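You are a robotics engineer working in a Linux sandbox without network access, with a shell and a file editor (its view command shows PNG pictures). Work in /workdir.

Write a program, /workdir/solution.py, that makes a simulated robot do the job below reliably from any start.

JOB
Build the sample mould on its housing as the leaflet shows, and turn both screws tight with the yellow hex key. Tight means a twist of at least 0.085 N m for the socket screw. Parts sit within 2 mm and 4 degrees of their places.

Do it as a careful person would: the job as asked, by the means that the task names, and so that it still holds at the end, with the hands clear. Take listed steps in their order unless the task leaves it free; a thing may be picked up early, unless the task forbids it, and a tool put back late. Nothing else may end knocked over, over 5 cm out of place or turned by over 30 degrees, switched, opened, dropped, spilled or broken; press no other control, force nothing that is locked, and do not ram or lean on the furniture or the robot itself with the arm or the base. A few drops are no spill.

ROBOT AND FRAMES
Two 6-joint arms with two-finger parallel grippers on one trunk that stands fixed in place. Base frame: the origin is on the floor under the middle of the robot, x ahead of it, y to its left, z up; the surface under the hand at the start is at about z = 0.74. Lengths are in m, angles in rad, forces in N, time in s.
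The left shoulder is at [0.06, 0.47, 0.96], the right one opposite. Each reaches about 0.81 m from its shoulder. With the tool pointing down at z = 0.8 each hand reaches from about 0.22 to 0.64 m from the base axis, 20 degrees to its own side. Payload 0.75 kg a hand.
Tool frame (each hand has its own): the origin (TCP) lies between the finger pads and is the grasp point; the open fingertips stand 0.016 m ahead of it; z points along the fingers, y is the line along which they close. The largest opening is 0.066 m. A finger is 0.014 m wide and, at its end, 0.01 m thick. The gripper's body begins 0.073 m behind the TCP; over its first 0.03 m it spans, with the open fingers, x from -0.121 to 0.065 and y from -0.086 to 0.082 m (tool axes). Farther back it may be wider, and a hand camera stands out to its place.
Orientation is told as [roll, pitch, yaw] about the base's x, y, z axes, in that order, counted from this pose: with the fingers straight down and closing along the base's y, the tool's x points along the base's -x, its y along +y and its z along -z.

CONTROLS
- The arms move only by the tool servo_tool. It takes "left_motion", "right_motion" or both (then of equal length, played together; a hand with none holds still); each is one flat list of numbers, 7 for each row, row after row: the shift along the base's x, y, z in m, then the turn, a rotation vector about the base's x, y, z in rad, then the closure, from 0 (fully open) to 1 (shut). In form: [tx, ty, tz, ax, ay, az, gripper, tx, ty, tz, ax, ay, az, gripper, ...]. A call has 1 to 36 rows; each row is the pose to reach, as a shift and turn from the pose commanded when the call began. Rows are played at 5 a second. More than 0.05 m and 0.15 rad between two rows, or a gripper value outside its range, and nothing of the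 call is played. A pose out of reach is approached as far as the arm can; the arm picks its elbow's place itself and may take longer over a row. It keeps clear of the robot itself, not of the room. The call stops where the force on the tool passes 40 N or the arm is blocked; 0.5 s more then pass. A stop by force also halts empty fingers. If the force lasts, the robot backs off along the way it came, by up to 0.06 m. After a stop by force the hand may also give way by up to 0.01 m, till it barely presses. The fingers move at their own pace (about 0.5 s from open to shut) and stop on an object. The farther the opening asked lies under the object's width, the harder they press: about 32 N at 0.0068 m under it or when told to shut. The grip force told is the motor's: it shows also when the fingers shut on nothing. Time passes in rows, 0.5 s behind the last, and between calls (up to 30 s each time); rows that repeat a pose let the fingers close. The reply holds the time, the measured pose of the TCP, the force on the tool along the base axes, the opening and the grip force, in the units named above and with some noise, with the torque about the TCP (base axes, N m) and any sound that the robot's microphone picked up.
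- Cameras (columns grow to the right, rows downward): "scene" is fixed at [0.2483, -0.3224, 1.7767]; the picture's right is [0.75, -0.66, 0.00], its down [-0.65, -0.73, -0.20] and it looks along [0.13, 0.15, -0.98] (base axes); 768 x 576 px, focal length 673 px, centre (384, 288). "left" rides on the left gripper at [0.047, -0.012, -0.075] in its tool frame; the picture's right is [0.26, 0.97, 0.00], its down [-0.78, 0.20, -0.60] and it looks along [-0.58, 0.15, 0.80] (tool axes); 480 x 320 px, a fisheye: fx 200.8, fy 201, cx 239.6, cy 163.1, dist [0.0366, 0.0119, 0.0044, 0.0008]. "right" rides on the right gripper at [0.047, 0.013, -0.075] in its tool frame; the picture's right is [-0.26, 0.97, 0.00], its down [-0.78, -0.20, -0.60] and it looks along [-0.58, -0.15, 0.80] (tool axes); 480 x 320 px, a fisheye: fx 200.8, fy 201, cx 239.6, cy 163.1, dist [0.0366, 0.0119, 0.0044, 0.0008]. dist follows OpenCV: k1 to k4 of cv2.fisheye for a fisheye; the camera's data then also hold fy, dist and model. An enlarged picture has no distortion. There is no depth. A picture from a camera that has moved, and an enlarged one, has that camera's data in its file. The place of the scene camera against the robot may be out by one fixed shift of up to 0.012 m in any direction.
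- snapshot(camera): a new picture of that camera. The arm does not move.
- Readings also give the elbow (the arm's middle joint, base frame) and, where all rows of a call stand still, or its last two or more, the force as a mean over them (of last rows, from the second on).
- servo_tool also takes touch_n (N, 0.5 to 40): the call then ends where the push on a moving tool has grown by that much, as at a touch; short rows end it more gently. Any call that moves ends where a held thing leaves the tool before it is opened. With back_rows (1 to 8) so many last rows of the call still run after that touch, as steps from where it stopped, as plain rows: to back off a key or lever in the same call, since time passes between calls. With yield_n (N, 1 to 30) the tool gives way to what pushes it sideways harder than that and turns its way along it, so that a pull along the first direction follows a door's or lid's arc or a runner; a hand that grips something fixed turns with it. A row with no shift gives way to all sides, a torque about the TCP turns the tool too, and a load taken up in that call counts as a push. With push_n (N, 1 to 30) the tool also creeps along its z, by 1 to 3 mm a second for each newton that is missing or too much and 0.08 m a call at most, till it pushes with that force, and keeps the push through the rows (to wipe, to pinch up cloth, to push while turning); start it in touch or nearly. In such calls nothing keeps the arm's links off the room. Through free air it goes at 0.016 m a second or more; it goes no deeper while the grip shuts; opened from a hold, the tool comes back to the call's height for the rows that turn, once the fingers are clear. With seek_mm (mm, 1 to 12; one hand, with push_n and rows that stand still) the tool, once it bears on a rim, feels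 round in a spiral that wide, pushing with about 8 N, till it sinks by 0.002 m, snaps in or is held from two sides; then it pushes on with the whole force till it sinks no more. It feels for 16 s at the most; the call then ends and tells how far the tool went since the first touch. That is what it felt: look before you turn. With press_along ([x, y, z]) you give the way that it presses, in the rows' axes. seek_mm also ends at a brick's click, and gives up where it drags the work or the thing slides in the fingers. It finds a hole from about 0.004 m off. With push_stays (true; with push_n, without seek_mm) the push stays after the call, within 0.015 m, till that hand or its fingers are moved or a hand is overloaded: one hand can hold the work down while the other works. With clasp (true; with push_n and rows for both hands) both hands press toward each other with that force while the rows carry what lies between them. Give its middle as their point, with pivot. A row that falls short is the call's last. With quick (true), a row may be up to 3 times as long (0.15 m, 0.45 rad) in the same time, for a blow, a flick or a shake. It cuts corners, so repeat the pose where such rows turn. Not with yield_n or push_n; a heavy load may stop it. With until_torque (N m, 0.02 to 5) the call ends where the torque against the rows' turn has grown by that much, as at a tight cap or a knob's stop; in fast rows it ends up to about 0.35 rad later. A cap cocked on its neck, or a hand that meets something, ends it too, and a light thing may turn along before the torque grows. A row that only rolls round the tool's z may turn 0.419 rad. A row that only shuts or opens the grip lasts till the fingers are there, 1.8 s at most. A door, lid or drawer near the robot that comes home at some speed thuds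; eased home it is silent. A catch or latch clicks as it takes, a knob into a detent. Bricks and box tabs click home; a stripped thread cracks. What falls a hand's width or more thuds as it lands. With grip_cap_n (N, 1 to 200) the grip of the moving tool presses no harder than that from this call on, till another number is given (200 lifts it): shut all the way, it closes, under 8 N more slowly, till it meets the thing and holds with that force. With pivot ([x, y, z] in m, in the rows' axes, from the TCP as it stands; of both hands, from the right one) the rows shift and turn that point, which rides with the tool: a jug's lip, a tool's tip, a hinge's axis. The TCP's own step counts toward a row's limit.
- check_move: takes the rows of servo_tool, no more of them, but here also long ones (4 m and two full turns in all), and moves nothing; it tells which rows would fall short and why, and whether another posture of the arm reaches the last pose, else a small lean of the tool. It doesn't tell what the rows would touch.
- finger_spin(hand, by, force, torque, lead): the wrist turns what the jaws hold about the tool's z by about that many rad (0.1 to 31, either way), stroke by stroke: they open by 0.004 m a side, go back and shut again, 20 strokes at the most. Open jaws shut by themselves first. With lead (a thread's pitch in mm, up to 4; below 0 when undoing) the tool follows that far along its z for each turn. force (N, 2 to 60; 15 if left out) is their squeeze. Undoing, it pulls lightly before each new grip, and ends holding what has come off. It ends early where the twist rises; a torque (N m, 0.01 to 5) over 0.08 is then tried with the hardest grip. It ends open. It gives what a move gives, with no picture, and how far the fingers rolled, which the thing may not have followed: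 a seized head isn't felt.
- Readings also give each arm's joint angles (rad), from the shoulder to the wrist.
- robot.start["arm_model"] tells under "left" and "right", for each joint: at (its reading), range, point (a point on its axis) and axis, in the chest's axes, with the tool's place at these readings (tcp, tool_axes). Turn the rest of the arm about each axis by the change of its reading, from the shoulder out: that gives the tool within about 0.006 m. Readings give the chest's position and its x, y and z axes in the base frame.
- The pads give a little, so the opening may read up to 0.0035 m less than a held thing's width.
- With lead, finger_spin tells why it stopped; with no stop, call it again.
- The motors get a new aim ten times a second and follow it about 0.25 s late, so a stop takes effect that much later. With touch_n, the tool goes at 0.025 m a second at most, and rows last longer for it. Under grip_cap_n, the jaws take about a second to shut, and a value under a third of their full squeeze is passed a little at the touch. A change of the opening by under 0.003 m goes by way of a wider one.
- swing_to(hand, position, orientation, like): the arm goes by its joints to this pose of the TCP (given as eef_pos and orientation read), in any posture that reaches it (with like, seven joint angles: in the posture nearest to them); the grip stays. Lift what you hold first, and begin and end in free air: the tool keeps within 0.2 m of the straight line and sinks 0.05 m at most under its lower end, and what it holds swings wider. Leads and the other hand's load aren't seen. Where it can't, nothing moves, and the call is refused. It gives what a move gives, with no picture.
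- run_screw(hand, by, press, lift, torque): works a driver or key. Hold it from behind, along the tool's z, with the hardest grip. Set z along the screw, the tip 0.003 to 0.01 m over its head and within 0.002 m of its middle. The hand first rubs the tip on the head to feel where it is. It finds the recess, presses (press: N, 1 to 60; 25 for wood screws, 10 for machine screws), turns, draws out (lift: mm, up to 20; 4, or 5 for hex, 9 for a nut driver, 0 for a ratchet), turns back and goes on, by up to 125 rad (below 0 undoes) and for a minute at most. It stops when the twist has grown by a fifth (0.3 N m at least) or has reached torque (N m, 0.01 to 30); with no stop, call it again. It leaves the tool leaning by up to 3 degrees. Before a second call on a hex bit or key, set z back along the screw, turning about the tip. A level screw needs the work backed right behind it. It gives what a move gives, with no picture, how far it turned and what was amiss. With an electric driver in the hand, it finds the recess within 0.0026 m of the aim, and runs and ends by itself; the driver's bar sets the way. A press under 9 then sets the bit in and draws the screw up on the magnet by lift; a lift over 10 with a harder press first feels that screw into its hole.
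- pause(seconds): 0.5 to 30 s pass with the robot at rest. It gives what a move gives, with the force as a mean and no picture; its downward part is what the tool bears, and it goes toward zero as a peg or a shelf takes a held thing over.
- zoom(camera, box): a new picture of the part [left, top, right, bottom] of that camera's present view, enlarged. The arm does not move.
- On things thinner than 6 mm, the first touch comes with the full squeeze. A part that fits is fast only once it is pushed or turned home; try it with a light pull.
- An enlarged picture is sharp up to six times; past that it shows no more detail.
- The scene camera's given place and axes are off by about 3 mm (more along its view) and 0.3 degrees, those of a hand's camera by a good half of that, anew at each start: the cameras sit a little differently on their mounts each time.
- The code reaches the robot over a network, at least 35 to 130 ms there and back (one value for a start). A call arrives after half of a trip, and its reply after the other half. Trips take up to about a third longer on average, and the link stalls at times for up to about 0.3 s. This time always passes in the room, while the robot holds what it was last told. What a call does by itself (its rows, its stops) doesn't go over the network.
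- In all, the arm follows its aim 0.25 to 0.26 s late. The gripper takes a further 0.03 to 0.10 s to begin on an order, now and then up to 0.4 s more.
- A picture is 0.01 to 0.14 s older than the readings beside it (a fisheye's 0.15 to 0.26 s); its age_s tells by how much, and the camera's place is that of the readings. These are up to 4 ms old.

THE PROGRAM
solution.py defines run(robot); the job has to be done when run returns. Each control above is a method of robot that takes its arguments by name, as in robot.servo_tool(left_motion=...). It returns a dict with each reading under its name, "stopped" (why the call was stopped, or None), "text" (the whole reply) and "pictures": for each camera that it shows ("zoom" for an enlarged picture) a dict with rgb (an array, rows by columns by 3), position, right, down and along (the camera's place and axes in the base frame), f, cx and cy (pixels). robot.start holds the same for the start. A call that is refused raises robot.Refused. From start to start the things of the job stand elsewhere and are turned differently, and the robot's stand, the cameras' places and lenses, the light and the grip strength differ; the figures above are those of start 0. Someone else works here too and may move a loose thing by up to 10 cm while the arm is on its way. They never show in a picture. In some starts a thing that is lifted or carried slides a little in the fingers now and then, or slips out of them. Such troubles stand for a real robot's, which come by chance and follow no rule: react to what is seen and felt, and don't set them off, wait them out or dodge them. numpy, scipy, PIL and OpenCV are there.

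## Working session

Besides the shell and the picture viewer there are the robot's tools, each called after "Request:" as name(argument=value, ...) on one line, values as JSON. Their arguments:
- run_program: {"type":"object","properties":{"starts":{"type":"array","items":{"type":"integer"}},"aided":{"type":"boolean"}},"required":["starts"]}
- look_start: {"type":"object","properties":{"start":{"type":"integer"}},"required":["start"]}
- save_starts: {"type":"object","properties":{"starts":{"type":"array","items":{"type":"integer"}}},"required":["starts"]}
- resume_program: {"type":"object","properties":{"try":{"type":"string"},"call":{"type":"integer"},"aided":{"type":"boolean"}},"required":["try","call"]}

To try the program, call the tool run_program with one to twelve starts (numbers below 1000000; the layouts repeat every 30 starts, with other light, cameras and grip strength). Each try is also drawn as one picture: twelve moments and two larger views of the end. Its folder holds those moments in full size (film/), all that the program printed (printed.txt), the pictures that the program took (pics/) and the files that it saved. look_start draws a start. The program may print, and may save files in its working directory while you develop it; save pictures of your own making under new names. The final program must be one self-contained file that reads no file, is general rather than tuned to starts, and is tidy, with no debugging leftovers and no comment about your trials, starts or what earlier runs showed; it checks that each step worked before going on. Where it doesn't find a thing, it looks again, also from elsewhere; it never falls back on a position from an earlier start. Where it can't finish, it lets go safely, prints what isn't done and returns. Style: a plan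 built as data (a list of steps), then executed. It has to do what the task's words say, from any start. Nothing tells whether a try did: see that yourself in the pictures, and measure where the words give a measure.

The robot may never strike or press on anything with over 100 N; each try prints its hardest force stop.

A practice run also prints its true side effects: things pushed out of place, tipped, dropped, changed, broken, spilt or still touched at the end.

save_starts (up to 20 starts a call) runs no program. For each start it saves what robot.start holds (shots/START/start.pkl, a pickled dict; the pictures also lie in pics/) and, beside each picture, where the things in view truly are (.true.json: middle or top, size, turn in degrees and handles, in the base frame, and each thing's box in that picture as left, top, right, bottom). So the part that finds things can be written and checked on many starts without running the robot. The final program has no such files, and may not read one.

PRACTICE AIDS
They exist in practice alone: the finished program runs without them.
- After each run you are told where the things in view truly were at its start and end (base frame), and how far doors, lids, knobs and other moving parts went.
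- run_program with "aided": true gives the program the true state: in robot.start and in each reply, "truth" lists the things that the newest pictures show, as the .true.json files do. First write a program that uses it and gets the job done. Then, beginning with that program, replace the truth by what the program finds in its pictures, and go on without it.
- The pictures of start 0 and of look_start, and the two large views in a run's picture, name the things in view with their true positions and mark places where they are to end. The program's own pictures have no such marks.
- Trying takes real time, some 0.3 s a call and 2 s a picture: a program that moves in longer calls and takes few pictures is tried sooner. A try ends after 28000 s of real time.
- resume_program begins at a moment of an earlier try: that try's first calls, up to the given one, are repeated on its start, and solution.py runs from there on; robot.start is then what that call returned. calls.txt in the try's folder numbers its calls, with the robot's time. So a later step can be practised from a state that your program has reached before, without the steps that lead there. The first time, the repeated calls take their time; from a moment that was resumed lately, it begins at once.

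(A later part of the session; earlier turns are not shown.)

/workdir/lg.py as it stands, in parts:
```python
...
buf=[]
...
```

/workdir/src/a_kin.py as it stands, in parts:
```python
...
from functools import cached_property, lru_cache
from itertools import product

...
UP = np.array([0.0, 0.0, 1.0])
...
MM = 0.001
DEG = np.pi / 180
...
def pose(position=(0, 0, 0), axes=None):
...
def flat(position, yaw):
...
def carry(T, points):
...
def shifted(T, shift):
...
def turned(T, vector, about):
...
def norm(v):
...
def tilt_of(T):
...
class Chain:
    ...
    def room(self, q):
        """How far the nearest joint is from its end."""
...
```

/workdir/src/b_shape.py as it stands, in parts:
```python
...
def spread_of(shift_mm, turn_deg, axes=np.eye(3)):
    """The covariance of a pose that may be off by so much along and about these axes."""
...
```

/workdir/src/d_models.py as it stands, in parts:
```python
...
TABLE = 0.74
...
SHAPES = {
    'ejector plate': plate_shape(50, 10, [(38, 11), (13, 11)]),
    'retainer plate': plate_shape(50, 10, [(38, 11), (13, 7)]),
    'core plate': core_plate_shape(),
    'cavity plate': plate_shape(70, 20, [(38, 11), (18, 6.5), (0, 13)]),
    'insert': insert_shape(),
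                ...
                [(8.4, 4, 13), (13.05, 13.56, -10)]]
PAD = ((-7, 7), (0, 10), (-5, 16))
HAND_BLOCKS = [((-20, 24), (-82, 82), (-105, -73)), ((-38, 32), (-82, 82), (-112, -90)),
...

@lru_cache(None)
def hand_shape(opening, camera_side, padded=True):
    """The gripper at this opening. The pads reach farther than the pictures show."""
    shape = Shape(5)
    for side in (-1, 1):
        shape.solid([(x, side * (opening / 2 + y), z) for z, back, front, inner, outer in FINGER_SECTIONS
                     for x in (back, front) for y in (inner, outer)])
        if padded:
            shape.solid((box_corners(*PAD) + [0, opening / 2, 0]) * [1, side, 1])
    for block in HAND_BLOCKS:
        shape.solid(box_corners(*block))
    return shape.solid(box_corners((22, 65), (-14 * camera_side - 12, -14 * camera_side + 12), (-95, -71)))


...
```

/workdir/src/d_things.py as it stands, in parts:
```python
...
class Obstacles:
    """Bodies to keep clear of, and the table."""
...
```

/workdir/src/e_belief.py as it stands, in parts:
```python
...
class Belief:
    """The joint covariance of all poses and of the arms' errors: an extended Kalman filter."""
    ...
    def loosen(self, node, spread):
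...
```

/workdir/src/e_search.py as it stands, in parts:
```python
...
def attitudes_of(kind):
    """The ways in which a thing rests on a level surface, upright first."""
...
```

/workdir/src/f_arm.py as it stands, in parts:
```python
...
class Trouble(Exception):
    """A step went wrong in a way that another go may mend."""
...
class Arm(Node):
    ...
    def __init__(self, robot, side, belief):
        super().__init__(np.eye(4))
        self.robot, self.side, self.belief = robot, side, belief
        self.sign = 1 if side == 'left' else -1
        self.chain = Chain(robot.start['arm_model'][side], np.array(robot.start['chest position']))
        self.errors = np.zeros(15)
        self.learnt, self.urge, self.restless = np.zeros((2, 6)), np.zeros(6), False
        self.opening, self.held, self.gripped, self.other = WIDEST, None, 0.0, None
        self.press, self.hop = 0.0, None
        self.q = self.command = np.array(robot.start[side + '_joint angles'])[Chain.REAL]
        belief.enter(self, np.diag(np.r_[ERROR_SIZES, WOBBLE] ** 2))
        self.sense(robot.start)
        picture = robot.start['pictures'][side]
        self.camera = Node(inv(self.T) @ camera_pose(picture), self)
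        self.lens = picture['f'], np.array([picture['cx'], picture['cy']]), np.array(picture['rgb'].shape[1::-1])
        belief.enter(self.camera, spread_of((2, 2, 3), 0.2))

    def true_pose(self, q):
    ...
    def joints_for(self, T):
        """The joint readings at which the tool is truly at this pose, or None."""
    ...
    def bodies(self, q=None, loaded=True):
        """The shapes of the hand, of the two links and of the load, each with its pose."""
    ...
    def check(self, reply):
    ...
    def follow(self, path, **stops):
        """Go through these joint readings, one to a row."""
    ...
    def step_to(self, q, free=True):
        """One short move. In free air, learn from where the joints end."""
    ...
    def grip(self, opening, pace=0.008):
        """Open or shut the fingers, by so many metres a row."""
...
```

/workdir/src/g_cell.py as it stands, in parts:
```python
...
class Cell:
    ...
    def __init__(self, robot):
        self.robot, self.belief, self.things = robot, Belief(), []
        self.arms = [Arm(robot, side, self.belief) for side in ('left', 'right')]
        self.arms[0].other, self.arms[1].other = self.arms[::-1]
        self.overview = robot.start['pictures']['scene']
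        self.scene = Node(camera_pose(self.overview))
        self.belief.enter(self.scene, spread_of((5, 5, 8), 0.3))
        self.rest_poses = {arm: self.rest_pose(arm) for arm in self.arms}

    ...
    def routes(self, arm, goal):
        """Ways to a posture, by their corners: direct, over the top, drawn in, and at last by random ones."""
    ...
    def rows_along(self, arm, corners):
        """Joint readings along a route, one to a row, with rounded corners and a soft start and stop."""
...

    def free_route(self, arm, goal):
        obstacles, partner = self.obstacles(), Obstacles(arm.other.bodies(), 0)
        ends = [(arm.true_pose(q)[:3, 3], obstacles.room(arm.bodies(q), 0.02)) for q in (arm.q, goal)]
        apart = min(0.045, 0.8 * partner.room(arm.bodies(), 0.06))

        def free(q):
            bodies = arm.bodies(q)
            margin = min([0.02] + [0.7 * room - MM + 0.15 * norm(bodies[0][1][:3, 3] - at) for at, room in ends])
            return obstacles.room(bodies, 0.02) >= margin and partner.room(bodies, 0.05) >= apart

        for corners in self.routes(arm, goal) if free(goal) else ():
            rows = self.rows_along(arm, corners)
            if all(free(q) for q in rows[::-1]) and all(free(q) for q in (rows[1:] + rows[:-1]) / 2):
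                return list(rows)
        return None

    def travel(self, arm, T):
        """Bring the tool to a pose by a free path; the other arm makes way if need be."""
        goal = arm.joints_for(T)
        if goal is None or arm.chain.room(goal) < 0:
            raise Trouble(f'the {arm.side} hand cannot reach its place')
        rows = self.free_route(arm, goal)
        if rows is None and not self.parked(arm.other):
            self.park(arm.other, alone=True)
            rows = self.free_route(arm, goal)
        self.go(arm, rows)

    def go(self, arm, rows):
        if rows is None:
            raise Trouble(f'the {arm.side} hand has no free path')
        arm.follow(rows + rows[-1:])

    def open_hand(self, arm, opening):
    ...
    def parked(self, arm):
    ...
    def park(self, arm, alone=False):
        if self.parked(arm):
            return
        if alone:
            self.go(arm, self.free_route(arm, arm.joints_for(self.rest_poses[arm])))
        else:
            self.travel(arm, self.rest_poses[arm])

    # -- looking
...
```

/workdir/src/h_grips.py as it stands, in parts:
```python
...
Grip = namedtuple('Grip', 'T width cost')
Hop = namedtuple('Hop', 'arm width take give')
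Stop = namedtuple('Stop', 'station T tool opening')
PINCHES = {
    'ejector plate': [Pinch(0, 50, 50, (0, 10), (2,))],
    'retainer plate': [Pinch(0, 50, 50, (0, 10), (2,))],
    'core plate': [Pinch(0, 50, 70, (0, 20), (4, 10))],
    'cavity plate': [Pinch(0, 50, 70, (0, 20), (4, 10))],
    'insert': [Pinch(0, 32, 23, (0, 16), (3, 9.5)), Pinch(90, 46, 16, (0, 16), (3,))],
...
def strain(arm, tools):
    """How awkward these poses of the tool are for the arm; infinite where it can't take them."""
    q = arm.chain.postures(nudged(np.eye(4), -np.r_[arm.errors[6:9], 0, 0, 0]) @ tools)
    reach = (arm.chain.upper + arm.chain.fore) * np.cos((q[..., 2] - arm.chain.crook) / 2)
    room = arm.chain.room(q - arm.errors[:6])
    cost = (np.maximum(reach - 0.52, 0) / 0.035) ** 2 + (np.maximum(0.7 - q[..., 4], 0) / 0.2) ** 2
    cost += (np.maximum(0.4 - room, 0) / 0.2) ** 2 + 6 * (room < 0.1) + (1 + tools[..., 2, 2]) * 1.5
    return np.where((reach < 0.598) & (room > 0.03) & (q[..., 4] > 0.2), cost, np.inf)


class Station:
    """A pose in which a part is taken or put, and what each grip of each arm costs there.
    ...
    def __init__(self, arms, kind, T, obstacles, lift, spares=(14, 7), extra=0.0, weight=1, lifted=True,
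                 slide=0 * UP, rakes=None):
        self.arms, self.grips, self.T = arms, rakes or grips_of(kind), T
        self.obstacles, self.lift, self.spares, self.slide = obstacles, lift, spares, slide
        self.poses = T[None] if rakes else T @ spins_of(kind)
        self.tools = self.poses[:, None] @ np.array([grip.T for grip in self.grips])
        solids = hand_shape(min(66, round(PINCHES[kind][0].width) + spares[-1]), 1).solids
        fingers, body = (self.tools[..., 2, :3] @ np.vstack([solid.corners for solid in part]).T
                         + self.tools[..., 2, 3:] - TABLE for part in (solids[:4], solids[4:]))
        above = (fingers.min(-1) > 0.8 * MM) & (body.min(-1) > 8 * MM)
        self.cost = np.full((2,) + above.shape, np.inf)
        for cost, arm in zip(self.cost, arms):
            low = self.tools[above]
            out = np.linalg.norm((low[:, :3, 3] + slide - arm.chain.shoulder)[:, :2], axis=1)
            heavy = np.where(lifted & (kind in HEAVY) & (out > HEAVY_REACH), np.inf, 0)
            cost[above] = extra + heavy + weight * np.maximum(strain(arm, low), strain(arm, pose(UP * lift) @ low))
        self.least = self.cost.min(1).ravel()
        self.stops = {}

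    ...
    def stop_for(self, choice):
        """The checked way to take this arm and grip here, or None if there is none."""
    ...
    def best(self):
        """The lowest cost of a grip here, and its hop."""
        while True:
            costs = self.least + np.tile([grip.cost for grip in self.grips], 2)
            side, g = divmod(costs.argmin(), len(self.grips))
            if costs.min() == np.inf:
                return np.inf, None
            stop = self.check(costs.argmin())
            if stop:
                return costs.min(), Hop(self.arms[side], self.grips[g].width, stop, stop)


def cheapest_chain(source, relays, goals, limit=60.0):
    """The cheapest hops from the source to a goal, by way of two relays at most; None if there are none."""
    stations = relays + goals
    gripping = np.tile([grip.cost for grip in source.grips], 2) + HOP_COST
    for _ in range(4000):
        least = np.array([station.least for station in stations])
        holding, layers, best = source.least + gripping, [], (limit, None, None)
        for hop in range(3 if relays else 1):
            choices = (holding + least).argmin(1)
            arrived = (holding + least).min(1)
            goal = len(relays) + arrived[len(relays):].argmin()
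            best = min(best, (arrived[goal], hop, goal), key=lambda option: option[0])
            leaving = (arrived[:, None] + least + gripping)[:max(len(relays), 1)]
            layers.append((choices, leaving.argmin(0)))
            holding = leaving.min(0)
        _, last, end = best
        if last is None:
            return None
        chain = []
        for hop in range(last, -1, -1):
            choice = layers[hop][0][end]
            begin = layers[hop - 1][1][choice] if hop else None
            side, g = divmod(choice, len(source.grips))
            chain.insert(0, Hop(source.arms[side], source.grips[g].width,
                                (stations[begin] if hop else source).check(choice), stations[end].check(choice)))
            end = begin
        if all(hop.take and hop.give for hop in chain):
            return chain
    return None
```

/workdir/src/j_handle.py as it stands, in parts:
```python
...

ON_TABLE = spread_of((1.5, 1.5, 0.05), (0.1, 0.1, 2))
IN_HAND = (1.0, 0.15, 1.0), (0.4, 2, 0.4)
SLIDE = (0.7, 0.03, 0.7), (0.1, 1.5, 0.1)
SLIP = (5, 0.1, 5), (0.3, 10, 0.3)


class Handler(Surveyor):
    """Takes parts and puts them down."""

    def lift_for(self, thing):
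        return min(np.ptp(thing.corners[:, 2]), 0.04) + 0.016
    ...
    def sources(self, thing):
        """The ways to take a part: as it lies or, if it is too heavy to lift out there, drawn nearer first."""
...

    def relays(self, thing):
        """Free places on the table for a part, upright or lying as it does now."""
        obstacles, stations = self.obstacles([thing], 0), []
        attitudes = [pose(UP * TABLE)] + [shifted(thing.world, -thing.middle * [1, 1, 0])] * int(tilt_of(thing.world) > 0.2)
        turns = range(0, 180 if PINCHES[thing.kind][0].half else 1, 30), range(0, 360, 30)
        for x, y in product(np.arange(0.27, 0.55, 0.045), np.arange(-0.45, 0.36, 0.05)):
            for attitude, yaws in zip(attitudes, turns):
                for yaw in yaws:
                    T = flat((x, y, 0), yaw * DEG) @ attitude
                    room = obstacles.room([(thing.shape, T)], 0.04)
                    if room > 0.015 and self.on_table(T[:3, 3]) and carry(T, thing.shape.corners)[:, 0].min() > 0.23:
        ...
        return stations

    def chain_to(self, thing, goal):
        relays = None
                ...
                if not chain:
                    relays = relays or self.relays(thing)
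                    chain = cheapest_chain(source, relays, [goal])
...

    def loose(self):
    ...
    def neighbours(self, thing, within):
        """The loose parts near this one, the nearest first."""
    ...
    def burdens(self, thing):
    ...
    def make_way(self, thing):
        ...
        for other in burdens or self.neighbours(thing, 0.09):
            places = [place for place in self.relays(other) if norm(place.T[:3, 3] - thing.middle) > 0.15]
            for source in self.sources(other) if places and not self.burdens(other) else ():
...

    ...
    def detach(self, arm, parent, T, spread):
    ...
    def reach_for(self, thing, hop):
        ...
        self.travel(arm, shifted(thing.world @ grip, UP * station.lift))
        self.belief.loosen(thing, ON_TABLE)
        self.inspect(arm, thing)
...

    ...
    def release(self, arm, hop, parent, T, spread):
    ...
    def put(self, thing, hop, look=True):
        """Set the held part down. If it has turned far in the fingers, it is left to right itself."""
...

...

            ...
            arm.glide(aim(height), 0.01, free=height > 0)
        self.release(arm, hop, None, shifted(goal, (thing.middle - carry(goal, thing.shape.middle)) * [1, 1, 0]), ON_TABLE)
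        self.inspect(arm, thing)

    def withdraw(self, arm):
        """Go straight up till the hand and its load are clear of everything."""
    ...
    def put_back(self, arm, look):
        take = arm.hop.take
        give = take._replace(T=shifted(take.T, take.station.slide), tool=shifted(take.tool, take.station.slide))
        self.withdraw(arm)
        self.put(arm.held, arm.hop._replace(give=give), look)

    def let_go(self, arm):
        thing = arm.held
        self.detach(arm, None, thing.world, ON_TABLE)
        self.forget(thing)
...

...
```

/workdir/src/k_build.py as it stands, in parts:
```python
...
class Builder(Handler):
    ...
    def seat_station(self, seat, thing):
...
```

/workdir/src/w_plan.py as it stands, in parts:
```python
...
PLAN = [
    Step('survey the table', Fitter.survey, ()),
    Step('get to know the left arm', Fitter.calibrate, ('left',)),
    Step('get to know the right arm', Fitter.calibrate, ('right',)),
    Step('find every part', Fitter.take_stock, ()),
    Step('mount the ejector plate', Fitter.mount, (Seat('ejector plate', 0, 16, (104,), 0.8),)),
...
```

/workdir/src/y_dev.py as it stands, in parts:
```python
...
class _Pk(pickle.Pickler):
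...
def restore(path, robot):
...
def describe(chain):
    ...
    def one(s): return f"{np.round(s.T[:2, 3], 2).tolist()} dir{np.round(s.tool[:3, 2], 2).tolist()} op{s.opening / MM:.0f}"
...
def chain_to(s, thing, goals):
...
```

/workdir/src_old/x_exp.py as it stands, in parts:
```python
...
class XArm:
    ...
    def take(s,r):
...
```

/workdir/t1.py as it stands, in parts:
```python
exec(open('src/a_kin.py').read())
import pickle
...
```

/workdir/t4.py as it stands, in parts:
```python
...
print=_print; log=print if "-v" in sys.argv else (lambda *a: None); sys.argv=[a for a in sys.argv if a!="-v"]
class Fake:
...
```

```bash
cd /workdir; python3 lg.py 028_start92 398 436 | cut -c1-260; python3 lg.py 028_start92 735 835 | cut -c1-300;  python3 lg.py 028_start92 195 247 -n| cut -c1-300; ls runs/028_start92/ov | grep -E '^04[0-3]|^07[4-9]' | tr '\n' ' '
```

```text
[398 480s] fit Q=0.77 cpu=1.0 housing:0.73/1675 retaine:0.87/539 ejector:0| spring[-0.4, -0.6, 0.1, -0.1, -0.2, 0.0] left[-0.7, 0.6, -0.2, 0.3, 0.4, -0.0]
[398 480s] seated spring [-0.45 -0.62 0.1 -0.1 -0.24 0. ]
[398 480s] CHECKPOINT 8 398
[398 480s] ##### mount the second return spring cpu=110
[398 480s] chain spring cpu=1.5 left G[2.0, 0.0, 27.0] [0.39, 0.12] dir[0.0, 0.0, -1.0] op34 -> [0.45, 0.14] dir[-0.0, -0.0, -1.0] op27
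[402 490s] fit Q=0.86 cpu=0.3 housing:0.66/38 retaine:0.84/56 ejector:0.86| spring[0.7, 0.2, -0.0, -0.0, -0.0, -0.0] left[-1.4, 0.3, 1.1, 0.0, 0.4, -0.1]
[412 498s] fit Q=0.85 cpu=0.3 housing:0.57/26 retaine:0.85/55 ejector:0.79|
[423 509s] grip left 10.6 -> 18.8 [ 0.09 -0.01 -0.18 0. -0.12 0.11]
[429 513s] fit Q=0.80 cpu=0.1 spring:0.80/152 | spring[-1.3, -0.2, -7.3, -0.2, 0.7, 0.0]
[429 513s] fit Q=0.81 cpu=0.1 spring:0.81/153 | spring[-1.1, -0.2, -8.0, -0.3, 0.9, 0.0]
[429 513s] fit Q=0.83 cpu=0.3 housing:0.83/51 retaine:0.81/95 ejector:0.54| spring[-1.3, -0.2, -7.3, -0.2, 0.7, 0.0] left[0.6, -0.3, -0.4, 0.1, -0.6, 0.1]
[434 519s] fit Q=0.72 cpu=0.4 spring:0.72/356 | spring[0.3, -0.0, -0.7, -0.1, 0.3, -0.0] left[-0.1, -0.2, 0.8, 0.3, 0.0, -0.0] right[0.7, -0.1, -0.4, -0.0, 0.1, 0.1]
[434 519s] fit Q=0.71 cpu=0.2 spring:0.71/356 | spring[0.3, -0.0, -0.8, -0.2, 0.3, -0.0] left[-0.1, -0.2, 0.8, 0.3, 0.0, -0.0] right[0.7, -0.1, -0.4, -0.0, 0.1, 0.0]
[434 519s] fit Q=0.77 cpu=0.6 housing:0.76/1159 retaine:0.94/440 ejector:0| spring[0.5, -0.0, -1.1, -0.3, 0.2, -0.0] left[0.6, 0.1, -0.3, 0.2, -0.3, -0.1] right[-0.7, 0.5, 0.2, 0.0, 0.1, 0.0]
[434 519s] PRINT Trouble at "mount the second return spring": the spring has slid in the fingers
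[742 869s] fit Q=0.90 cpu=0.6 cavity :0.90/1245 | right[0.9, -0.6, 0.9, 0.2, 0.1, -0.2] left[1.4, 0.5, -0.7, -0.2, -0.1, 0.0]
[742 869s] fit Q=0.90 cpu=0.7 cavity :0.90/1245 | right[0.9, -0.6, 0.9, 0.2, 0.1, -0.2] left[1.4, 0.5, -0.7, -0.2, -0.1, 0.0]
[742 869s] fit Q=0.87 cpu=1.3 housing:0.82/363 cavity :0.88/1252 retaine:0| right[0.6, -0.6, 0.4, -0.1, -0.0, -0.2] left[0.5, 0.0, -1.0, 0.0, 0.0, -0.2]
[748 875s] fit Q=0.90 cpu=0.6 cavity :0.90/1264 |
[748 875s] fit Q=0.90 cpu=0.6 cavity :0.90/1264 |
[748 875s] fit Q=0.88 cpu=1.4 housing:0.82/374 cavity :0.89/1265 retaine:0|
   lower 109.7(0.9) 108.8(0.5) 108.5(0.5) 107.4(0.4) 107.3(0.4) 105.3(0.8) 101.0(1.2) 98.1(0.2) 95.2(0.3) 95.0(0.5) 94.6(0.5) 94.5(0.7) 94.4(0.8) 94.4(0.7) 94.3(0.9) 94.2(1.1)
[763 892s] STUCK 94.18115605368419
[769 895s] fit Q=0.90 cpu=0.6 cavity :0.90/1250 | cavity [-0.6, -0.0, -0.3, -0.1, 1.9, -0.0]
[769 895s] fit Q=0.90 cpu=0.7 cavity :0.90/1250 | cavity [-0.6, -0.1, -0.3, -0.2, 1.9, -0.0]
[769 895s] fit Q=0.87 cpu=1.5 housing:0.79/400 cavity :0.89/1251 retaine:0| cavity [-0.7, -0.0, -0.3, -0.1, 2.0, -0.0]
   lower 94.5(0.3) 96.3(0.6) 95.5(0.8) 94.9(0.6) 94.7(0.5) 94.2(0.6) 94.1(0.6) 94.2(0.7) 94.2(0.7) 94.0(0.8) 93.8(1.0)
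[779 907s] STUCK 93.78659858370368
[785 910s] fit Q=0.90 cpu=0.6 cavity :0.90/1254 | cavity [-0.5, -0.0, -0.3, -0.1, 1.8, 0.1]
[785 910s] fit Q=0.90 cpu=0.7 cavity :0.90/1254 | cavity [-0.5, -0.0, -0.3, -0.1, 1.8, 0.1]
[785 910s] fit Q=0.87 cpu=1.3 housing:0.79/407 cavity :0.88/1254 retaine:0| cavity [-0.6, -0.0, -0.3, -0.1, 1.8, 0.0]
   lower 93.3(0.2) 95.0(0.8) 94.8(0.8) 94.3(0.8) 94.3(0.8) 94.3(0.7) 94.3(1.0) 94.2(1.0) 94.1(1.3)
[793 920s] STUCK 94.13042952222577
[799 923s] fit Q=0.88 cpu=0.7 cavity :0.88/1248 | cavity [-0.4, 0.0, -0.2, -0.0, 1.4, 0.1]
[799 923s] fit Q=0.88 cpu=0.7 cavity :0.88/1248 | cavity [-0.4, 0.0, -0.2, -0.1, 1.4, 0.1]
[799 923s] fit Q=0.85 cpu=1.5 housing:0.80/388 cavity :0.87/1250 retaine:0| cavity [-0.4, -0.0, -0.2, -0.1, 1.4, 0.0]
   lower 98.4(0.5) 99.3(0.7) 97.3(0.6) 96.8(0.5) 96.7(0.8) 94.2(0.8) 94.2(0.7) 94.1(0.9) 94.1(1.0) 94.1(1.3) 94.1(1.6)
[809 935s] STUCK 94.0971788389329
[815 938s] fit Q=0.87 cpu=0.5 cavity :0.87/1240 | cavity [-0.6, -0.1, -0.3, -0.1, 1.2, -0.3]
[815 938s] fit Q=0.87 cpu=0.4 cavity :0.87/1242 | cavity [-0.6, -0.1, -0.3, -0.2, 1.3, -0.4]
[815 938s] fit Q=0.85 cpu=1.1 housing:0.81/393 cavity :0.86/1246 retaine:0| cavity [-0.6, -0.1, -0.3, -0.1, 1.3, -0.3]
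   lower 97.5(0.5) 98.5(0.4) 98.2(0.5) 98.0(0.6) 91.9(0.6) 88.5(0.3) 87.8(0.4) 87.4(0.5) 87.3(0.5) 87.3(0.7) 87.2(0.7) 87.3(0.8)
[828 953s] grip right 57.0 -> 57.1 [-0.1 -0.26 -0.08 -0.12 0.22 0.04]
[835 956s] fit Q=0.87 cpu=1.3 housing:0.78/427 cavity :0.89/1298 retaine:0|
[835 956s] seated cavity plate [ 0.42 -0.12 0.25 0.06 -0.07 0.05]
[835 956s] CHECKPOINT 12 835
[835 956s] ##### set the sprue bush in cpu=180
[835 956s] chain bush cpu=0.2 left G[-2.0, 0.0, 31.0] [0.26, 0.02] dir[-0.32, -0.13, -0.94] op40 -> [0.45, 0.1] dir[0.0, -0.34, -0.94] op33
   lower 30.2(1.1) 30.0(2.0) 27.9(0.2) 27.3(0.9) 26.8(1.4) 25.9(0.3) 25.8(1.2) 25.7(1.2) 25.5(1.1) 25.4(1.5) 25.4(1.5)
[218 289s] STUCK 25.41123162405671
   lower 31.9(3.2) 31.1(2.2) 28.3(0.4) 27.9(0.1) 26.9(1.0) 26.8(1.1) 26.7(0.8) 26.3(0.7) 26.2(0.5) 24.5(0.7) 24.3(0.9) 21.4(0.5) 21.3(1.0) 21.3(1.1) 21.2(1.2) 21.0(1.5)
[241 309s] grip left 13.0 -> 12.7 [-0.2 -0.1 0.2 -0. -0. 0. ]
[247 312s] seated pin [-0.64 -0.38 0.6 0.47 0.26 -0. ]
[247 312s] CHECKPOINT 6 247
[247 312s] ##### mount the retainer plate cpu=92
[247 312s] chain retainer plate cpu=0.5 left G[-2.0, -0.0, 20.0] [0.39, 0.41] dir[-0.21, -0.27, -0.94] op64 -> [0.45, 0.1] dir[0.0, -0.34, -0.94] op57
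0402_l.jpg 0412_l.jpg 0429_l.jpg 0432_l.jpg 0433_s.jpg 0434_r.jpg 0437_l.jpg 0740_r.jpg 0741_s.jpg 0742_l.jpg 0746_r.jpg 0747_s.jpg 0748_l.jpg 0767_r.jpg 0768_s.jpg 0769_l.jpg 0783_r.jpg 0784_s.jpg 0785_l.jpg 0797_r.jpg 0798_s.jpg 0799_l.jpg 
```

```bash
cd /workdir; cat > t9.py <<'E'
from t4 import *
run_,ck,lay=sys.argv[1],int(sys.argv[2]),int(sys.argv[3])
cell,_=restore(f'runs/{run_}/ck_{ck}.pkl',Fake(lay))
seat=PLAN[ck+1].arguments[0]; th=[t for t in cell.loose() if t.kind==seat.kind][0]
ch=cell.chain_to(th,cell.seat_station(seat,th)); hop=ch[0]; print(describe(ch)); arm=hop.arm
arm.shape=hand_shape(round(hop.take.opening/MM),arm.sign)
goal=arm.joints_for(shifted(hop.take.tool,UP*hop.take.station.lift))
print('q',arm.q,'goal',goal)
o=arm.other; g=o.joints_for(cell.rest_poses[o]); o.q=g; o.T=o.true_pose(g)
print(cell.free_route(arm,goal) is not None)
obstacles, partner = cell.obstacles(), Obstacles(arm.other.bodies(), 0)
ends = [(arm.true_pose(q)[:3, 3], obstacles.room(arm.bodies(q), 0.02)) for q in (arm.q, goal)]
print(ends)
for k,corners in enumerate(cell.routes(arm,goal)):
    rows=cell.rows_along(arm,corners); bad=[]
    for i,q in enumerate(rows):
        b=arm.bodies(q); m=min([0.02] + [0.7 * room - MM + 0.15 * norm(b[0][1][:3, 3] - at) for at, room in ends])
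        r=obstacles.room(b,.02)
        if r<m or partner.room(b,.05)<.045: bad.append((i,np.round(b[0][1][:3,3],3).tolist(),float(round(r/MM,1)),float(round(m/MM,1)),[float(round(obstacles.room([x],.03)/MM)) for x in b]))
    print(k,len(rows),bad[:2])
    if k>6: break
E
OMP_NUM_THREADS=1 python3 t9.py 028_start92 13 2;  grep -E 'seated|SLID|PRINT|STUCK|STOPPED|#####|chain' runs/028_start98/log.txt | sed -e 's/  */ /g' | cut -c1-200 | tail -28
```

```text
right G[-7.0, 0.0, 28.0] [0.4, -0.22] dir[0.32, -0.56, -0.77] op24 -> [0.45, 0.09] dir[0.32, 0.56, -0.77] op17
q [ 0.6422  0.4153  1.6035  0.5122  0.8468 -1.119 ] goal [ 0.9062  0.6817  1.6066 -0.6673  1.3054  2.2363]
False
[(array([ 0.4275, -0.0992,  0.9062]), 0.02), (array([ 0.4001, -0.2135,  0.804 ]), np.float64(0.01114279128677387))]
0 27 [(21, [0.395, -0.205, 0.842], 10.2, 12.7, [10.0, 30.0, 30.0]), (22, [0.397, -0.208, 0.842], 7.3, 12.6, [7.0, 30.0, 30.0])]
1 30 [(26, [0.402, -0.213, 0.87], 10.1, 16.7, [10.0, 30.0, 30.0]), (27, [0.402, -0.213, 0.839], 7.3, 12.1, [7.0, 30.0, 30.0])]
2 33 [(29, [0.404, -0.212, 0.875], 14.4, 17.5, [14.0, 30.0, 30.0]), (30, [0.402, -0.212, 0.84], 7.8, 12.2, [8.0, 30.0, 30.0])]
3 37 [(33, [0.406, -0.21, 0.874], 15.3, 17.4, [15.0, 30.0, 30.0]), (34, [0.403, -0.212, 0.839], 8.4, 12.1, [8.0, 30.0, 30.0])]
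4 29 [(25, [0.4, -0.213, 0.872], 12.1, 17.1, [12.0, 30.0, 30.0]), (26, [0.402, -0.213, 0.839], 7.2, 12.1, [7.0, 30.0, 30.0])]
5 47 [(43, [0.399, -0.212, 0.875], 14.7, 17.5, [15.0, 30.0, 30.0]), (44, [0.402, -0.213, 0.84], 7.2, 12.2, [7.0, 30.0, 30.0])]
6 33 [(29, [0.404, -0.211, 0.876], 14.7, 17.6, [15.0, 30.0, 30.0]), (30, [0.402, -0.212, 0.84], 7.9, 12.2, [8.0, 30.0, 30.0])]
7 50 [(46, [0.404, -0.211, 0.876], 16.4, 17.7, [15.0, 30.0, 30.0]), (47, [0.402, -0.212, 0.84], 7.9, 12.3, [8.0, 30.0, 30.0])]
[109 174s] chain pin cpu=1.3 right G[-1.0, 0.0, 41.0] [0.27, 0.01] dir[-0.01, 0.18, -0.98] op20 -> [0.45, -0.21] dir[0.0, -0.17, -0.98] op13
[170 259s] seated pin [ 0.42 -0.55 0.38 -0.07 -0.08 0. ]
[170 259s] ##### stand the second ejector pin cpu=82
[170 259s] chain pin cpu=2.5 right G[3.0, -0.0, 63.0] [0.28, 0.0] dir[-0.08, 0.15, -0.98] op20 -> [0.45, -0.19] dir[0.0, 0.17, -0.98] op13
[172 272s] PRINT Trouble at "stand the second ejector pin": the right hand has no free path
[195 286s] chain pin cpu=2.4 right G[3.0, -0.0, 63.0] [0.28, 0.0] dir[-0.08, 0.15, -0.98] op20 -> [0.45, -0.19] dir[0.0, 0.17, -0.98] op13
[251 360s] seated pin [ 0.25 -0.35 0.17 0.22 -0.06 0. ]
[251 360s] ##### mount the retainer plate cpu=99
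[251 360s] chain retainer plate cpu=0.1 right G[-4.0, -0.0, 20.0] [0.36, 0.1] dir[0.23, 0.44, -0.87] op64 -> [0.45, -0.2] dir[0.0, 0.5, -0.87] op57
[333 453s] seated retainer plate [ 0.38 -0.33 -0.1 -0.12 -0.01 -0.06]
[333 453s] ##### mount the first return spring cpu=108
[333 453s] chain spring cpu=1.3 left G[2.0, 0.0, 20.0] [0.4, 0.23] dir[0.0, 0.0, -1.0] op34 -> [0.36, 0.05] dir[0.0, 0.0, -1.0] op34 ; right G[-3.0, -0.0, 29.0] [0.36, 0.05] dir[0.17, 0.3, -0.94] op34
[333 453s] chain spring cpu=0.0 none
[375 496s] chain spring cpu=0.8 right G[-3.0, 0.0, 29.0] [0.36, 0.05] dir[0.17, 0.3, -0.94] op34 -> [0.45, -0.24] dir[0.0, -0.34, -0.94] op27
[375 496s] chain spring cpu=0.0 none
[452 581s] seated spring [ 0.54 -0.42 -0.26 -0.18 0.08 0. ]
[452 581s] ##### mount the second return spring cpu=119
[452 581s] chain spring cpu=0.0 none
[452 581s] PRINT Trouble at "mount the second return spring": no grip leads the spring to its place
[471 598s] chain spring cpu=0.0 none
[471 598s] PRINT Trouble at "mount the second return spring": no grip leads the spring to its place
[488 598s] chain spring cpu=0.0 none
[488 598s] PRINT Trouble at "mount the second return spring": no grip leads the spring to its place
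[505 598s] chain spring cpu=0.0 none
[505 598s] PRINT Trouble at "mount the second return spring": no grip leads the spring to its place
[522 598s] chain spring cpu=0.0 none
[522 598s] PRINT Trouble at "mount the second return spring": no grip leads the spring to its place
[522 598s] PRINT Not done: mount the second return spring; mount the core plate; set the core insert in; mount the cavity plate; set the sprue bush in; set the first screw in; set the second screw in;
```

```bash
cd /workdir; cat > t10.py <<'E'
from t4 import *
cell,_=restore(f'runs/028_start98/ck_8.pkl',Fake(8))
th=[t for t in cell.loose() if t.kind=='spring'][0]
print(th.T, th.middle, th.corners[:,2].min(), tilt_of(th.T)/DEG)
print([(t.kind) for t in cell.burdens(th)], [t.kind for t in cell.neighbours(th,.03)])
S=next(cell.sources(th)); print(np.isfinite(S.least).sum(), len(S.grips))
print([ (t['name'],t['centre'],t['foot_top_z']) for t in Fake(8).start['truth'] if 'spring' in t['name']])
c,h=S.best(); print(c, describe([h]) if h else None)
E
OMP_NUM_THREADS=1 python3 t10.py; grep 'seek spring' runs/028_start98/log.txt
```

```text
[[ 0.2066 -0.0471 -0.9773  0.3769]
 [-0.9436  0.2543 -0.2118 -0.0354]
 [ 0.2585  0.966   0.0081  0.748 ]
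 [ 0.      0.      0.      1.    ]] [ 0.3627 -0.0385  0.7482] 0.7385678066679404 89.53678931533045
[] []
0 104
[('return spring', [0.406, 0.231, 0.754], [0.74, 0.769]), ('return spring', [0.367, -0.042, 0.75], [0.737, 0.762])]
inf None
[19 14s] seek spring [1.19 1.19 0.71] (array([0.402, 0.228, 0.74 ]), 0, 0)
[19 14s] seek spring [0.72 0.71 0.71] (array([ 0.38 , -0.036,  0.747]), -78, 90)
```

```bash
cd /workdir; cat src/m_screws.py src/e_belief.py
```

```text
# ---------------------------------------------------------------- turning the screws

HEADINGS = np.arange(72) * 5 * DEG
KEY_SEAT = Seat('key', 0, 4, (45,), 0.3)
PITCH = 1 * MM
SEATED_FOOT = 5.2 * MM
PRESS = 5.0
TWIST = 0.3


def widest_sweep(cell, arm, grip, screw):
    """The first and last heading of the longest clockwise stroke that the arm can give the key on this screw."""
    head = carry(screw.T, UP * 0.02)
    tools = np.array([[cell.housing.world @ flat(head + UP * lift, -angle) @ grip for angle in HEADINGS]
                      for lift in (-0.008, 0.008)])
    obstacles, q = cell.obstacles(), arm.chain.postures(tools[0])
    hand, best = hand_shape(16, arm.sign), (0, 0, 0)
    costs = strain(arm, tools).max(0)
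    for k in np.flatnonzero(costs < 9):
        if obstacles.room([(hand, tools[0, k])], 0.015) < 0.015:
            costs[k] = np.inf
    for limit in (4.5, 9):
        linked = (np.maximum(costs, np.roll(costs, -1)) < limit) & (np.abs(np.roll(q, -1, 0) - q).max(1) < 0.45)
        for first in range(len(linked)):
            count = np.argmin(np.roll(linked, -first))
            best = max(best, (count, -HEADINGS[first], -HEADINGS[first] - count * HEADINGS[1]))
        if best[0] >= 16:
            break
    return best[1:]


class Driving:
    """Turns one screw down with the held key, stroke by stroke. Places are in mm, in the housing's axes."""

    def __init__(self, cell, arm, screw):
        self.cell, self.arm, self.key, self.screw = cell, arm, arm.held, screw
        self.first, self.last = widest_sweep(cell, arm, inv(self.key.T), screw)
        self.angle, self.held_at = self.first, self.key.T

    @property
    def head(self):
        return carry(self.screw.T, UP * 0.02) / MM

    @property
    def tip(self):
        """Where the key's tip is, from the middle of the head's top."""
        return (inv(self.cell.housing.world) @ self.key.world)[:3, 3] / MM - self.head

    @property
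    def turns_left(self):
        return (self.screw.T[2, 3] - self.cell.all_of('bush')[0].T[2, 3] - SEATED_FOOT) / PITCH

    def aim(self, height, angle=None):
        place = flat((self.head + UP * height) * MM, self.angle if angle is None else angle)
        return self.cell.housing.world @ place @ inv(self.key.T)

    def postures(self, heights, angles):
        path = [self.arm.joints_for(self.aim(height, angle)) for height, angle in np.broadcast(heights, angles)]
        if any(q is None for q in path):
            raise Trouble('the screw is out of reach')
        return path

    def sweep(self, angle, height, stride, **stops):
        angles = np.linspace(self.angle, angle, int(abs(angle - self.angle) / stride) + 2)
        try:
            self.arm.follow(self.postures(height, angles[1:]), **stops)
        finally:
            roll = np.array(self.postures(height, angles))
            near = angles[np.abs(roll - self.arm.q).sum(1).argmin()]
            self.angle = near + wrap(yaw_of(inv(self.cell.housing.world) @ self.key.world) - near)

    def measure(self):
        cell = self.cell
        cell.belief.loosen(self.screw, spread_of((0.15, 0.15, 0.3), (0.3, 0.3, 0)))
        points = carry(cell.housing.world, (self.head + box_corners((-30, 30), (-25, 25), (-25, 35))) * MM)
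        cell.watch(self.arm, [t for t in cell.things if t is self.key or cell.housing in t.lineage()], points, [self.key])
        if norm(gap(self.held_at, self.key.T)[3:]) > 0.2 or norm(
                carry(self.key.T, UP * 0.096) - carry(self.held_at, UP * 0.096)) > 0.008:
            raise Trouble('the key has slid in the fingers')

    def sink(self):
        """Set the tip on the middle of the head; did it get there?"""
        for count in range(16):
            height, astray = self.tip[2], norm(self.tip[:2]) - 0.3 - 0.04 * count
            if height < 0.8 and astray < 0.5 or height < -1:
                break
            if height > 6:
                self.arm.step_to(self.postures(3, self.angle)[0], free=False)
            else:
                step = min(2.5 + 0.2 * count, height + 1 - 1.5 * astray)
                self.arm.creep(self.aim(height - step), self.key.T[:3, 3])
        return norm(self.tip[:2]) < 2 and self.tip[2] < 2.5

    def turn(self, angle, stride, twist):
        """Press and turn towards this heading; did the twist stop it?"""
        before, self.arm.press = self.angle, PRESS
        try:
            self.sweep(angle, max(self.tip[2] - 1, -4), stride, until_torque=twist)
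            return False
        except Stopped:
            return True
        finally:
            self.arm.press = 0.0
            self.screw.T = shifted(self.screw.T, -UP * PITCH * np.clip(self.turns_left, 0, (before - self.angle) / (2 * np.pi)))

    def lift(self):
        for height in (7, 8, 10, 12):
            self.arm.rest()
            self.arm.follow(self.postures([(self.tip[2] + height) / 2, height, height], self.angle))
            if self.tip[2] > 4:
                return
        raise Trouble('the key does not come out of the screw')

    def approach(self):
        cell, arm = self.cell, self.arm
        cell.travel(arm, self.aim(15))
        marks = carry(cell.housing.world, (self.head + box_corners((-6, 6), (-6, 6), (1,))) * MM)
        cell.post_helper(arm, marks, [self.aim(0, angle) for angle in np.linspace(self.first, self.last, 8)])
        self.measure()
        arm.glide(self.aim(6), 0.006)

    def run(self):
        """Tight is a screw whose head is seen to be down, and that twice stops the key that sits in it."""
        self.approach()
        self.measure()
        for _ in range(int(12 * 2 * np.pi / (self.first - self.last)) + 8):
            held = self.sink() and self.turn(self.last, 0.11, TWIST) and self.tip[2] < -1.5
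            self.state('turned', held)
            if held:
                self.arm.rest()
                self.state('rested')
                held = self.turn(self.angle - 0.35, 0.03, TWIST)
                self.state('again', held)
            self.lift()
            self.sweep(self.first, 7, 0.13)
            self.measure()
            self.state('measured')
            if held and self.turns_left < 0.6:
                return
        raise Trouble('the screw does not get tight')


class Fitter(Builder):
    """Works with the key."""

    def screws(self):
        return sorted((screw for screw in self.all_of('screw') if screw.parent is self.housing), key=lambda s: s.T[0, 3])

    def take_key(self):
        """Take the key from its stand with the grip that gives the longest strokes."""
        key, stand = self.all_of('key')[0], self.all_of('key stand')[0]
        source = Station(self.arms, 'key', key.world, self.obstacles([key], 0), 0.056, (16, 8))
        options = []
        for choice in range(len(source.least)):
            arm, grip = self.arms[choice // len(source.grips)], source.grips[choice % len(source.grips)]
            stop = source.stop_for(choice)
            if stop:
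                span = min(np.ptp(widest_sweep(self, arm, grip.T, screw)) for screw in self.screws())
                options.append((span - 0.03 * source.least[choice], span, choice, Hop(arm, grip.width, stop, stop)))
        if not options or max(options)[1] < 55 * DEG:
            raise Trouble('no grip on the key reaches the screws')
        self.key_home = flat(UP * KEY_SEAT.z * MM, yaw_of(inv(stand.world) @ key.world))
        self.pick(key, max(options)[-1])

    def tighten(self, number):
        if self.all_of('key')[0].parent not in self.arms:
            self.take_key()
        Driving(self, self.all_of('key')[0].parent, self.screws()[number]).run()

    def return_key(self):
        key = self.all_of('key')[0]
        if key.parent in self.arms:
            hop = key.parent.hop
            insertion = Insertion(self, hop, KEY_SEAT, self.key_home)
            insertion.approach()
            insertion.run()
            self.release(hop.arm, hop, self.all_of('key stand')[0], self.key_home, IN_STAND)
            self.inspect(hop.arm, key)

    def put_back(self, arm, look):
        if arm.held.kind != 'key':
            return super().put_back(arm, look)
        self.withdraw(arm)
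        self.return_key()

    def clear_hands(self):
        for arm in sorted(self.arms, key=lambda arm: arm.held is None):
            self.free_hand(arm)


# ---------------------------------------------------------------- what is known, and how well

class Belief:
    """The joint covariance of all poses and of the arms' errors: an extended Kalman filter."""

    def __init__(self):
        self.P = np.zeros((0, 0))
        self.slots = {}

    def enter(self, node, spread):
        """Start afresh with this node."""
        if node not in self.slots:
            self.slots[node] = slice(len(self.P), len(self.P) + len(spread))
            self.P = block_diag(self.P, spread)
        self.fade(node, np.zeros(len(spread)), spread)

    def loosen(self, node, spread):
        self.fade(node, np.ones(len(spread)), spread)

    def fade(self, node, kept, spread):
        slot = self.slots[node]
        self.P[slot] *= kept[:, None]
        self.P[:, slot] *= kept
        self.P[slot, slot] += spread

    def sensitivity(self, nodes):
        G = np.zeros((6 * len(nodes), len(self.P)))
        for k, node in enumerate(nodes):
            G[6 * k:6 * k + 6, self.slots[node]] = node.sensitivity()
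        return G

    def spread(self, nodes):
        G = self.sensitivity(nodes)
        return G @ self.P @ G.T + 1e-12 * np.eye(len(G))

    def fit(self, views, things, blockers=()):
        nodes = [n for node in list(things) + [view.node for view in views] for n in node.lineage()]
        free = [node for node in dict.fromkeys(nodes) if node in self.slots]
        return Fit(views, things, free, self.spread(free), blockers)

    def absorb(self, fit):
        """Take over a fit's result, and what follows from it for everything else."""
        offset = fit.offset()
        fit.undo()
        gain = np.linalg.solve(fit.prior, self.sensitivity(fit.free) @ self.P).T
        self.P -= gain @ (fit.prior - fit.covariance) @ gain.T
        self.P = (self.P + self.P.T) / 2
        for node, slot in self.slots.items():
            node.correct(gain[slot] @ offset)
```

```bash
cd /workdir; head -12 src/a_kin.py; python3 - <<'E'
import re
def sub(f,a,b,n=1):
    s=open(f).read(); assert s.count(a)>=1,(f,a); assert n!=1 or s.count(a)==1,(f,a,s.count(a)); open(f,'w').write(s.replace(a,b))
# routes
f='src/g_cell.py'
sub(f,"""    def free_route(self, arm, goal):
""","""    def free_route(self, arm, goal, care=1.0):
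""")
sub(f,"""            margin = min([0.02] + [0.7 * room - MM + 0.15 * norm(bodies[0][1][:3, 3] - at) for at, room in ends])
""","""            margin = min([0.02 * care] + [min(0.7 * care * room, room) - MM + 0.15 * care * norm(bodies[0][1][:3, 3] - at)
                                          for at, room in ends])
""")
sub(f,'''    def travel(self, arm, T):
        """Bring the tool to a pose by a free path; the other arm makes way if need be."""
        goal = arm.joints_for(T)
        if goal is None or arm.chain.room(goal) < 0:
            raise Trouble(f'the {arm.side} hand cannot reach its place')
        rows = self.free_route(arm, goal)
        if rows is None and not self.parked(arm.other):
            self.park(arm.other, alone=True)
            rows = self.free_route(arm, goal)
        self.go(arm, rows)

    def go(self, arm, rows):
        if rows is None:
            raise Trouble(f'the {arm.side} hand has no free path')
        arm.follow(rows + rows[-1:])
''','''    def travel(self, arm, T, alone=False):
        """Bring the tool to a pose by the roomiest kind of path; the other arm makes way if need be."""
        goal = arm.joints_for(T)
        self.errand = self.errand if alone else (arm, T)
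        if goal is None or arm.chain.room(goal) < 0:
            raise Trouble(f'the {arm.side} hand cannot reach its place')
        for care in (1.0, 0.55, 0.55, 0.25):
            rows = self.free_route(arm, goal, care)
            if rows:
                return self.go(arm, rows)
            if care < 1 and not alone:
                with suppress(Trouble):
                    self.park(arm.other, alone=True)
        raise Trouble(f'the {arm.side} hand has no free path')

    def go(self, arm, rows):
        """Follow a route: step by step where it is narrow."""
        obstacles = self.obstacles()
        for narrow, stretch in groupby(rows, lambda q: obstacles.room(arm.bodies(q), 0.011) < 0.011):
            stretch = list(stretch)
            if narrow:
                for q in stretch:
                    arm.step_to(q)
            else:
                arm.follow(stretch + stretch[-1:])
''')
sub(f,'''        if self.parked(arm):
            return
        if alone:
            self.go(arm, self.free_route(arm, arm.joints_for(self.rest_poses[arm])))
        else:
            self.travel(arm, self.rest_poses[arm])
''','''        if not self.parked(arm):
            self.travel(arm, self.rest_poses[arm], alone)
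''')
sub(f,"self.robot, self.belief, self.things = robot, Belief(), []","self.robot, self.belief, self.things, self.errand = robot, Belief(), [], None")
sub('src/a_kin.py','from itertools import product','from itertools import groupby, product')
sub('src/d_models.py','PAD = ((-7, 7), (0, 10), (-5, 16))','PAD = ((-7, 7), (0, 10), (-73, 16))')
sub('src/d_models.py','The pads reach farther than the pictures show.','The fingers fill more room than the pictures show.')
sub('src/f_arm.py','self.press, self.hop = 0.0, None','self.press, self.hop, self.mishaps = 0.0, None, []')
f='src/h_grips.py'
sub(f,"Hop = namedtuple('Hop', 'arm width take give')","Hop = namedtuple('Hop', 'arm width take give choice cost')")
sub(f,"""(1 + tools[..., 2, 2]) * 1.5
""","""(1 + tools[..., 2, 2]) * 1.5
    for T in arm.mishaps:
        alike = (tools[..., :3, :3] * T[:3, :3]).sum((-1, -2)) > 2.85
        cost += 2.0 * (alike & (np.linalg.norm(tools[..., :2, 3] - T[:2, 3], axis=-1) < 0.04))
""")
sub(f,'''@lru_cache(None)
def spins_of(kind):
    """The turns that leave a part as it was."""
    count = 2 if PINCHES[kind][0].half else 12
    spins = [flat((0, 0, 0), 2 * np.pi * k / count) for k in range(count)]
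    if kind == 'spring':
        spins += [turned(S, [0, np.pi, 0], SHAPES[kind].middle) for S in spins]
    return np.array(spins)
''','''def twins_of(kind, T):
    """The poses in which a part looks as it does in this one. A round one that lies gets a level y axis."""
    count = 2 if PINCHES[kind][0].half else 12
    first = np.arctan2(T[2, 1], T[2, 0]) if count > 2 and abs(T[2, 2]) < 0.95 else 0
    spins = [flat((0, 0, 0), first + 2 * np.pi * k / count) for k in range(count)]
    if kind == 'spring':
        spins += [turned(S, S[:3, 1] * np.pi, SHAPES[kind].middle) for S in spins]
    return T @ np.array(spins)
''')
sub(f,"T @ spins_of(kind)","twins_of(kind, T)")
sub(f,"""            side, g = divmod(costs.argmin(), len(self.grips))
            if costs.min() == np.inf:
                return np.inf, None
            stop = self.check(costs.argmin())
            if stop:
                return costs.min(), Hop(self.arms[side], self.grips[g].width, stop, stop)
""","""            choice = costs.argmin()
            if costs[choice] == np.inf:
                return np.inf, None
            stop = self.check(choice)
            if stop:
                return costs[choice], self.hop(choice, stop, stop, costs[choice])

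    def hop(self, choice, take, give, cost):
        side, g = divmod(choice, len(self.grips))
        return Hop(self.arms[side], self.grips[g].width, take, give, choice, cost)
""")
sub(f,"        _, last, end = best\n","        cost, last, end = best\n")
sub(f,"""            side, g = divmod(choice, len(source.grips))
            chain.insert(0, Hop(source.arms[side], source.grips[g].width,
                                (stations[begin] if hop else source).check(choice), stations[end].check(choice)))
""","""            take, give = (stations[begin] if hop else source).check(choice), stations[end].check(choice)
            chain.insert(0, source.hop(choice, take, give, cost))
""")
sub('src/m_screws.py',"choice, Hop(arm, grip.width, stop, stop)))","choice, source.hop(choice, stop, stop, 0)))")
# handling
f='src/j_handle.py'
sub(f,"""ON_TABLE = spread_of((1.5, 1.5, 0.05), (0.1, 0.1, 2))
IN_HAND""","""IN_HAND""")
sub(f,"""SLIP = (5, 0.1, 5), (0.3, 10, 0.3)
""","""SLIP = (5, 0.1, 5), (0.3, 10, 0.3)


def resting(T):
    \"\"\"The spread of a thing that was put down in this pose.\"\"\"
    return spread_of((1.5, 1.5, 0.05), (0.1, 0.1, 2), T[:3, :3].T)
""")
sub(f,"self.belief.loosen(thing, ON_TABLE)","self.belief.loosen(thing, resting(thing.T))")
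sub(f,"""        self.release(arm, hop, None, shifted(goal, (thing.middle - carry(goal, thing.shape.middle)) * [1, 1, 0]), ON_TABLE)
""","""        T = shifted(goal, (thing.middle - carry(goal, thing.shape.middle)) * [1, 1, 0])
        self.release(arm, hop, None, T, resting(T))
""")
sub(f,"self.detach(arm, None, thing.world, ON_TABLE)","self.detach(arm, None, thing.world, resting(thing.world))")
sub(f,"""        take = arm.hop.take
        give = take._replace(T=shifted(take.T, take.station.slide), tool=shifted(take.tool, take.station.slide))
        self.withdraw(arm)
        self.put(arm.held, arm.hop._replace(give=give), look)
""","""        \"\"\"Set the held part where it was or, if that wasn't the bare table, on a free place.\"\"\"
        hop, take = arm.hop, arm.hop.take
        give = take._replace(T=shifted(take.T, take.station.slide), tool=shifted(take.tool, take.station.slide))
        if carry(take.T, arm.held.shape.corners)[:, 2].min() > TABLE + 2.5 * MM:
            places = sorted(self.relays(arm.held, take.station.T), key=lambda place: place.least[hop.choice])
            give = next(filter(None, (place.stop_for(hop.choice) for place in places)), give)
        self.withdraw(arm)
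        self.put(arm.held, hop._replace(give=give), look)
""")
sub(f,'''    def relays(self, thing):
        """Free places on the table for a part, upright or lying as it does now."""
        obstacles, stations = self.obstacles([thing], 0), []
        attitudes = [pose(UP * TABLE)] + [shifted(thing.world, -thing.middle * [1, 1, 0])] * int(tilt_of(thing.world) > 0.2)
''','''    def relays(self, thing, found):
        """Free places on the table for a part, upright or lying as it was found."""
        obstacles, stations = self.obstacles([thing], 0), []
        lying = max(attitudes_of(thing.kind), key=lambda attitude: attitude[2, :3] @ found[2, :3])
        attitudes = [pose(UP * TABLE)] + [shifted(lying, UP * TABLE)] * int(tilt_of(lying) > 0.2)
''')
sub(f,"relays = relays or self.relays(thing)","relays = relays or self.relays(thing, thing.world)")
sub(f,"self.relays(other) if","self.relays(other, other.world) if")
E
grep -n "def tilt_of" -A3 src/a_kin.py; grep -n "def turned" -A4 src/a_kin.py; python3 - <<'E'
from dev import *
for k in ('bush','spring','pin','screw','key'):
    print(k,[(round(tilt_of(T)/DEG),np.round(T[2],2).tolist()) for T in attitudes_of(k)])
E
```

```text
from collections import namedtuple
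from contextlib import suppress
from functools import cached_property, lru_cache
from itertools import product

import cv2
import numpy as np
from scipy.linalg import block_diag
from scipy.spatial import ConvexHull
from scipy.spatial.transform import Rotation

# ---------------------------------------------------------------- rigid motions
87:def tilt_of(T):
88-    return np.arccos(np.clip(T[2, 2], -1, 1))
89-
90-
52:def turned(T, vector, about):
53-    R = rot(vector)
54-    return pose(about + R @ (T[:3, 3] - about), R @ T[:3, :3])
55-
56-
bush [(0, [0.0, 0.0, 1.0, 0.0]), (29, [-0.48, 0.0, 0.88, 0.0]), (122, [0.0, 0.85, -0.52, 0.02]), (59, [0.0, 0.85, 0.52, 0.01]), (90, [-0.0, -1.0, 0.0, 0.01]), (180, [-0.0, 0.0, -1.0, 0.03])]
spring [(0, [0.0, 0.0, 1.0, 0.0]), (90, [0.26, 0.97, 0.0, 0.01])]
pin [(0, [0.0, 0.0, 1.0, 0.0]), (92, [0.26, 0.97, -0.03, 0.0])]
screw [(0, [0.0, 0.0, 1.0, 0.0]), (82, [-0.96, -0.26, 0.14, 0.0]), (180, [-0.0, 0.0, -1.0, 0.02])]
key [(0, [0.0, 0.0, 1.0, 0.0]), (87, [0.0, 1.0, 0.05, 0.0]), (70, [-0.94, 0.0, 0.34, 0.0])]
```

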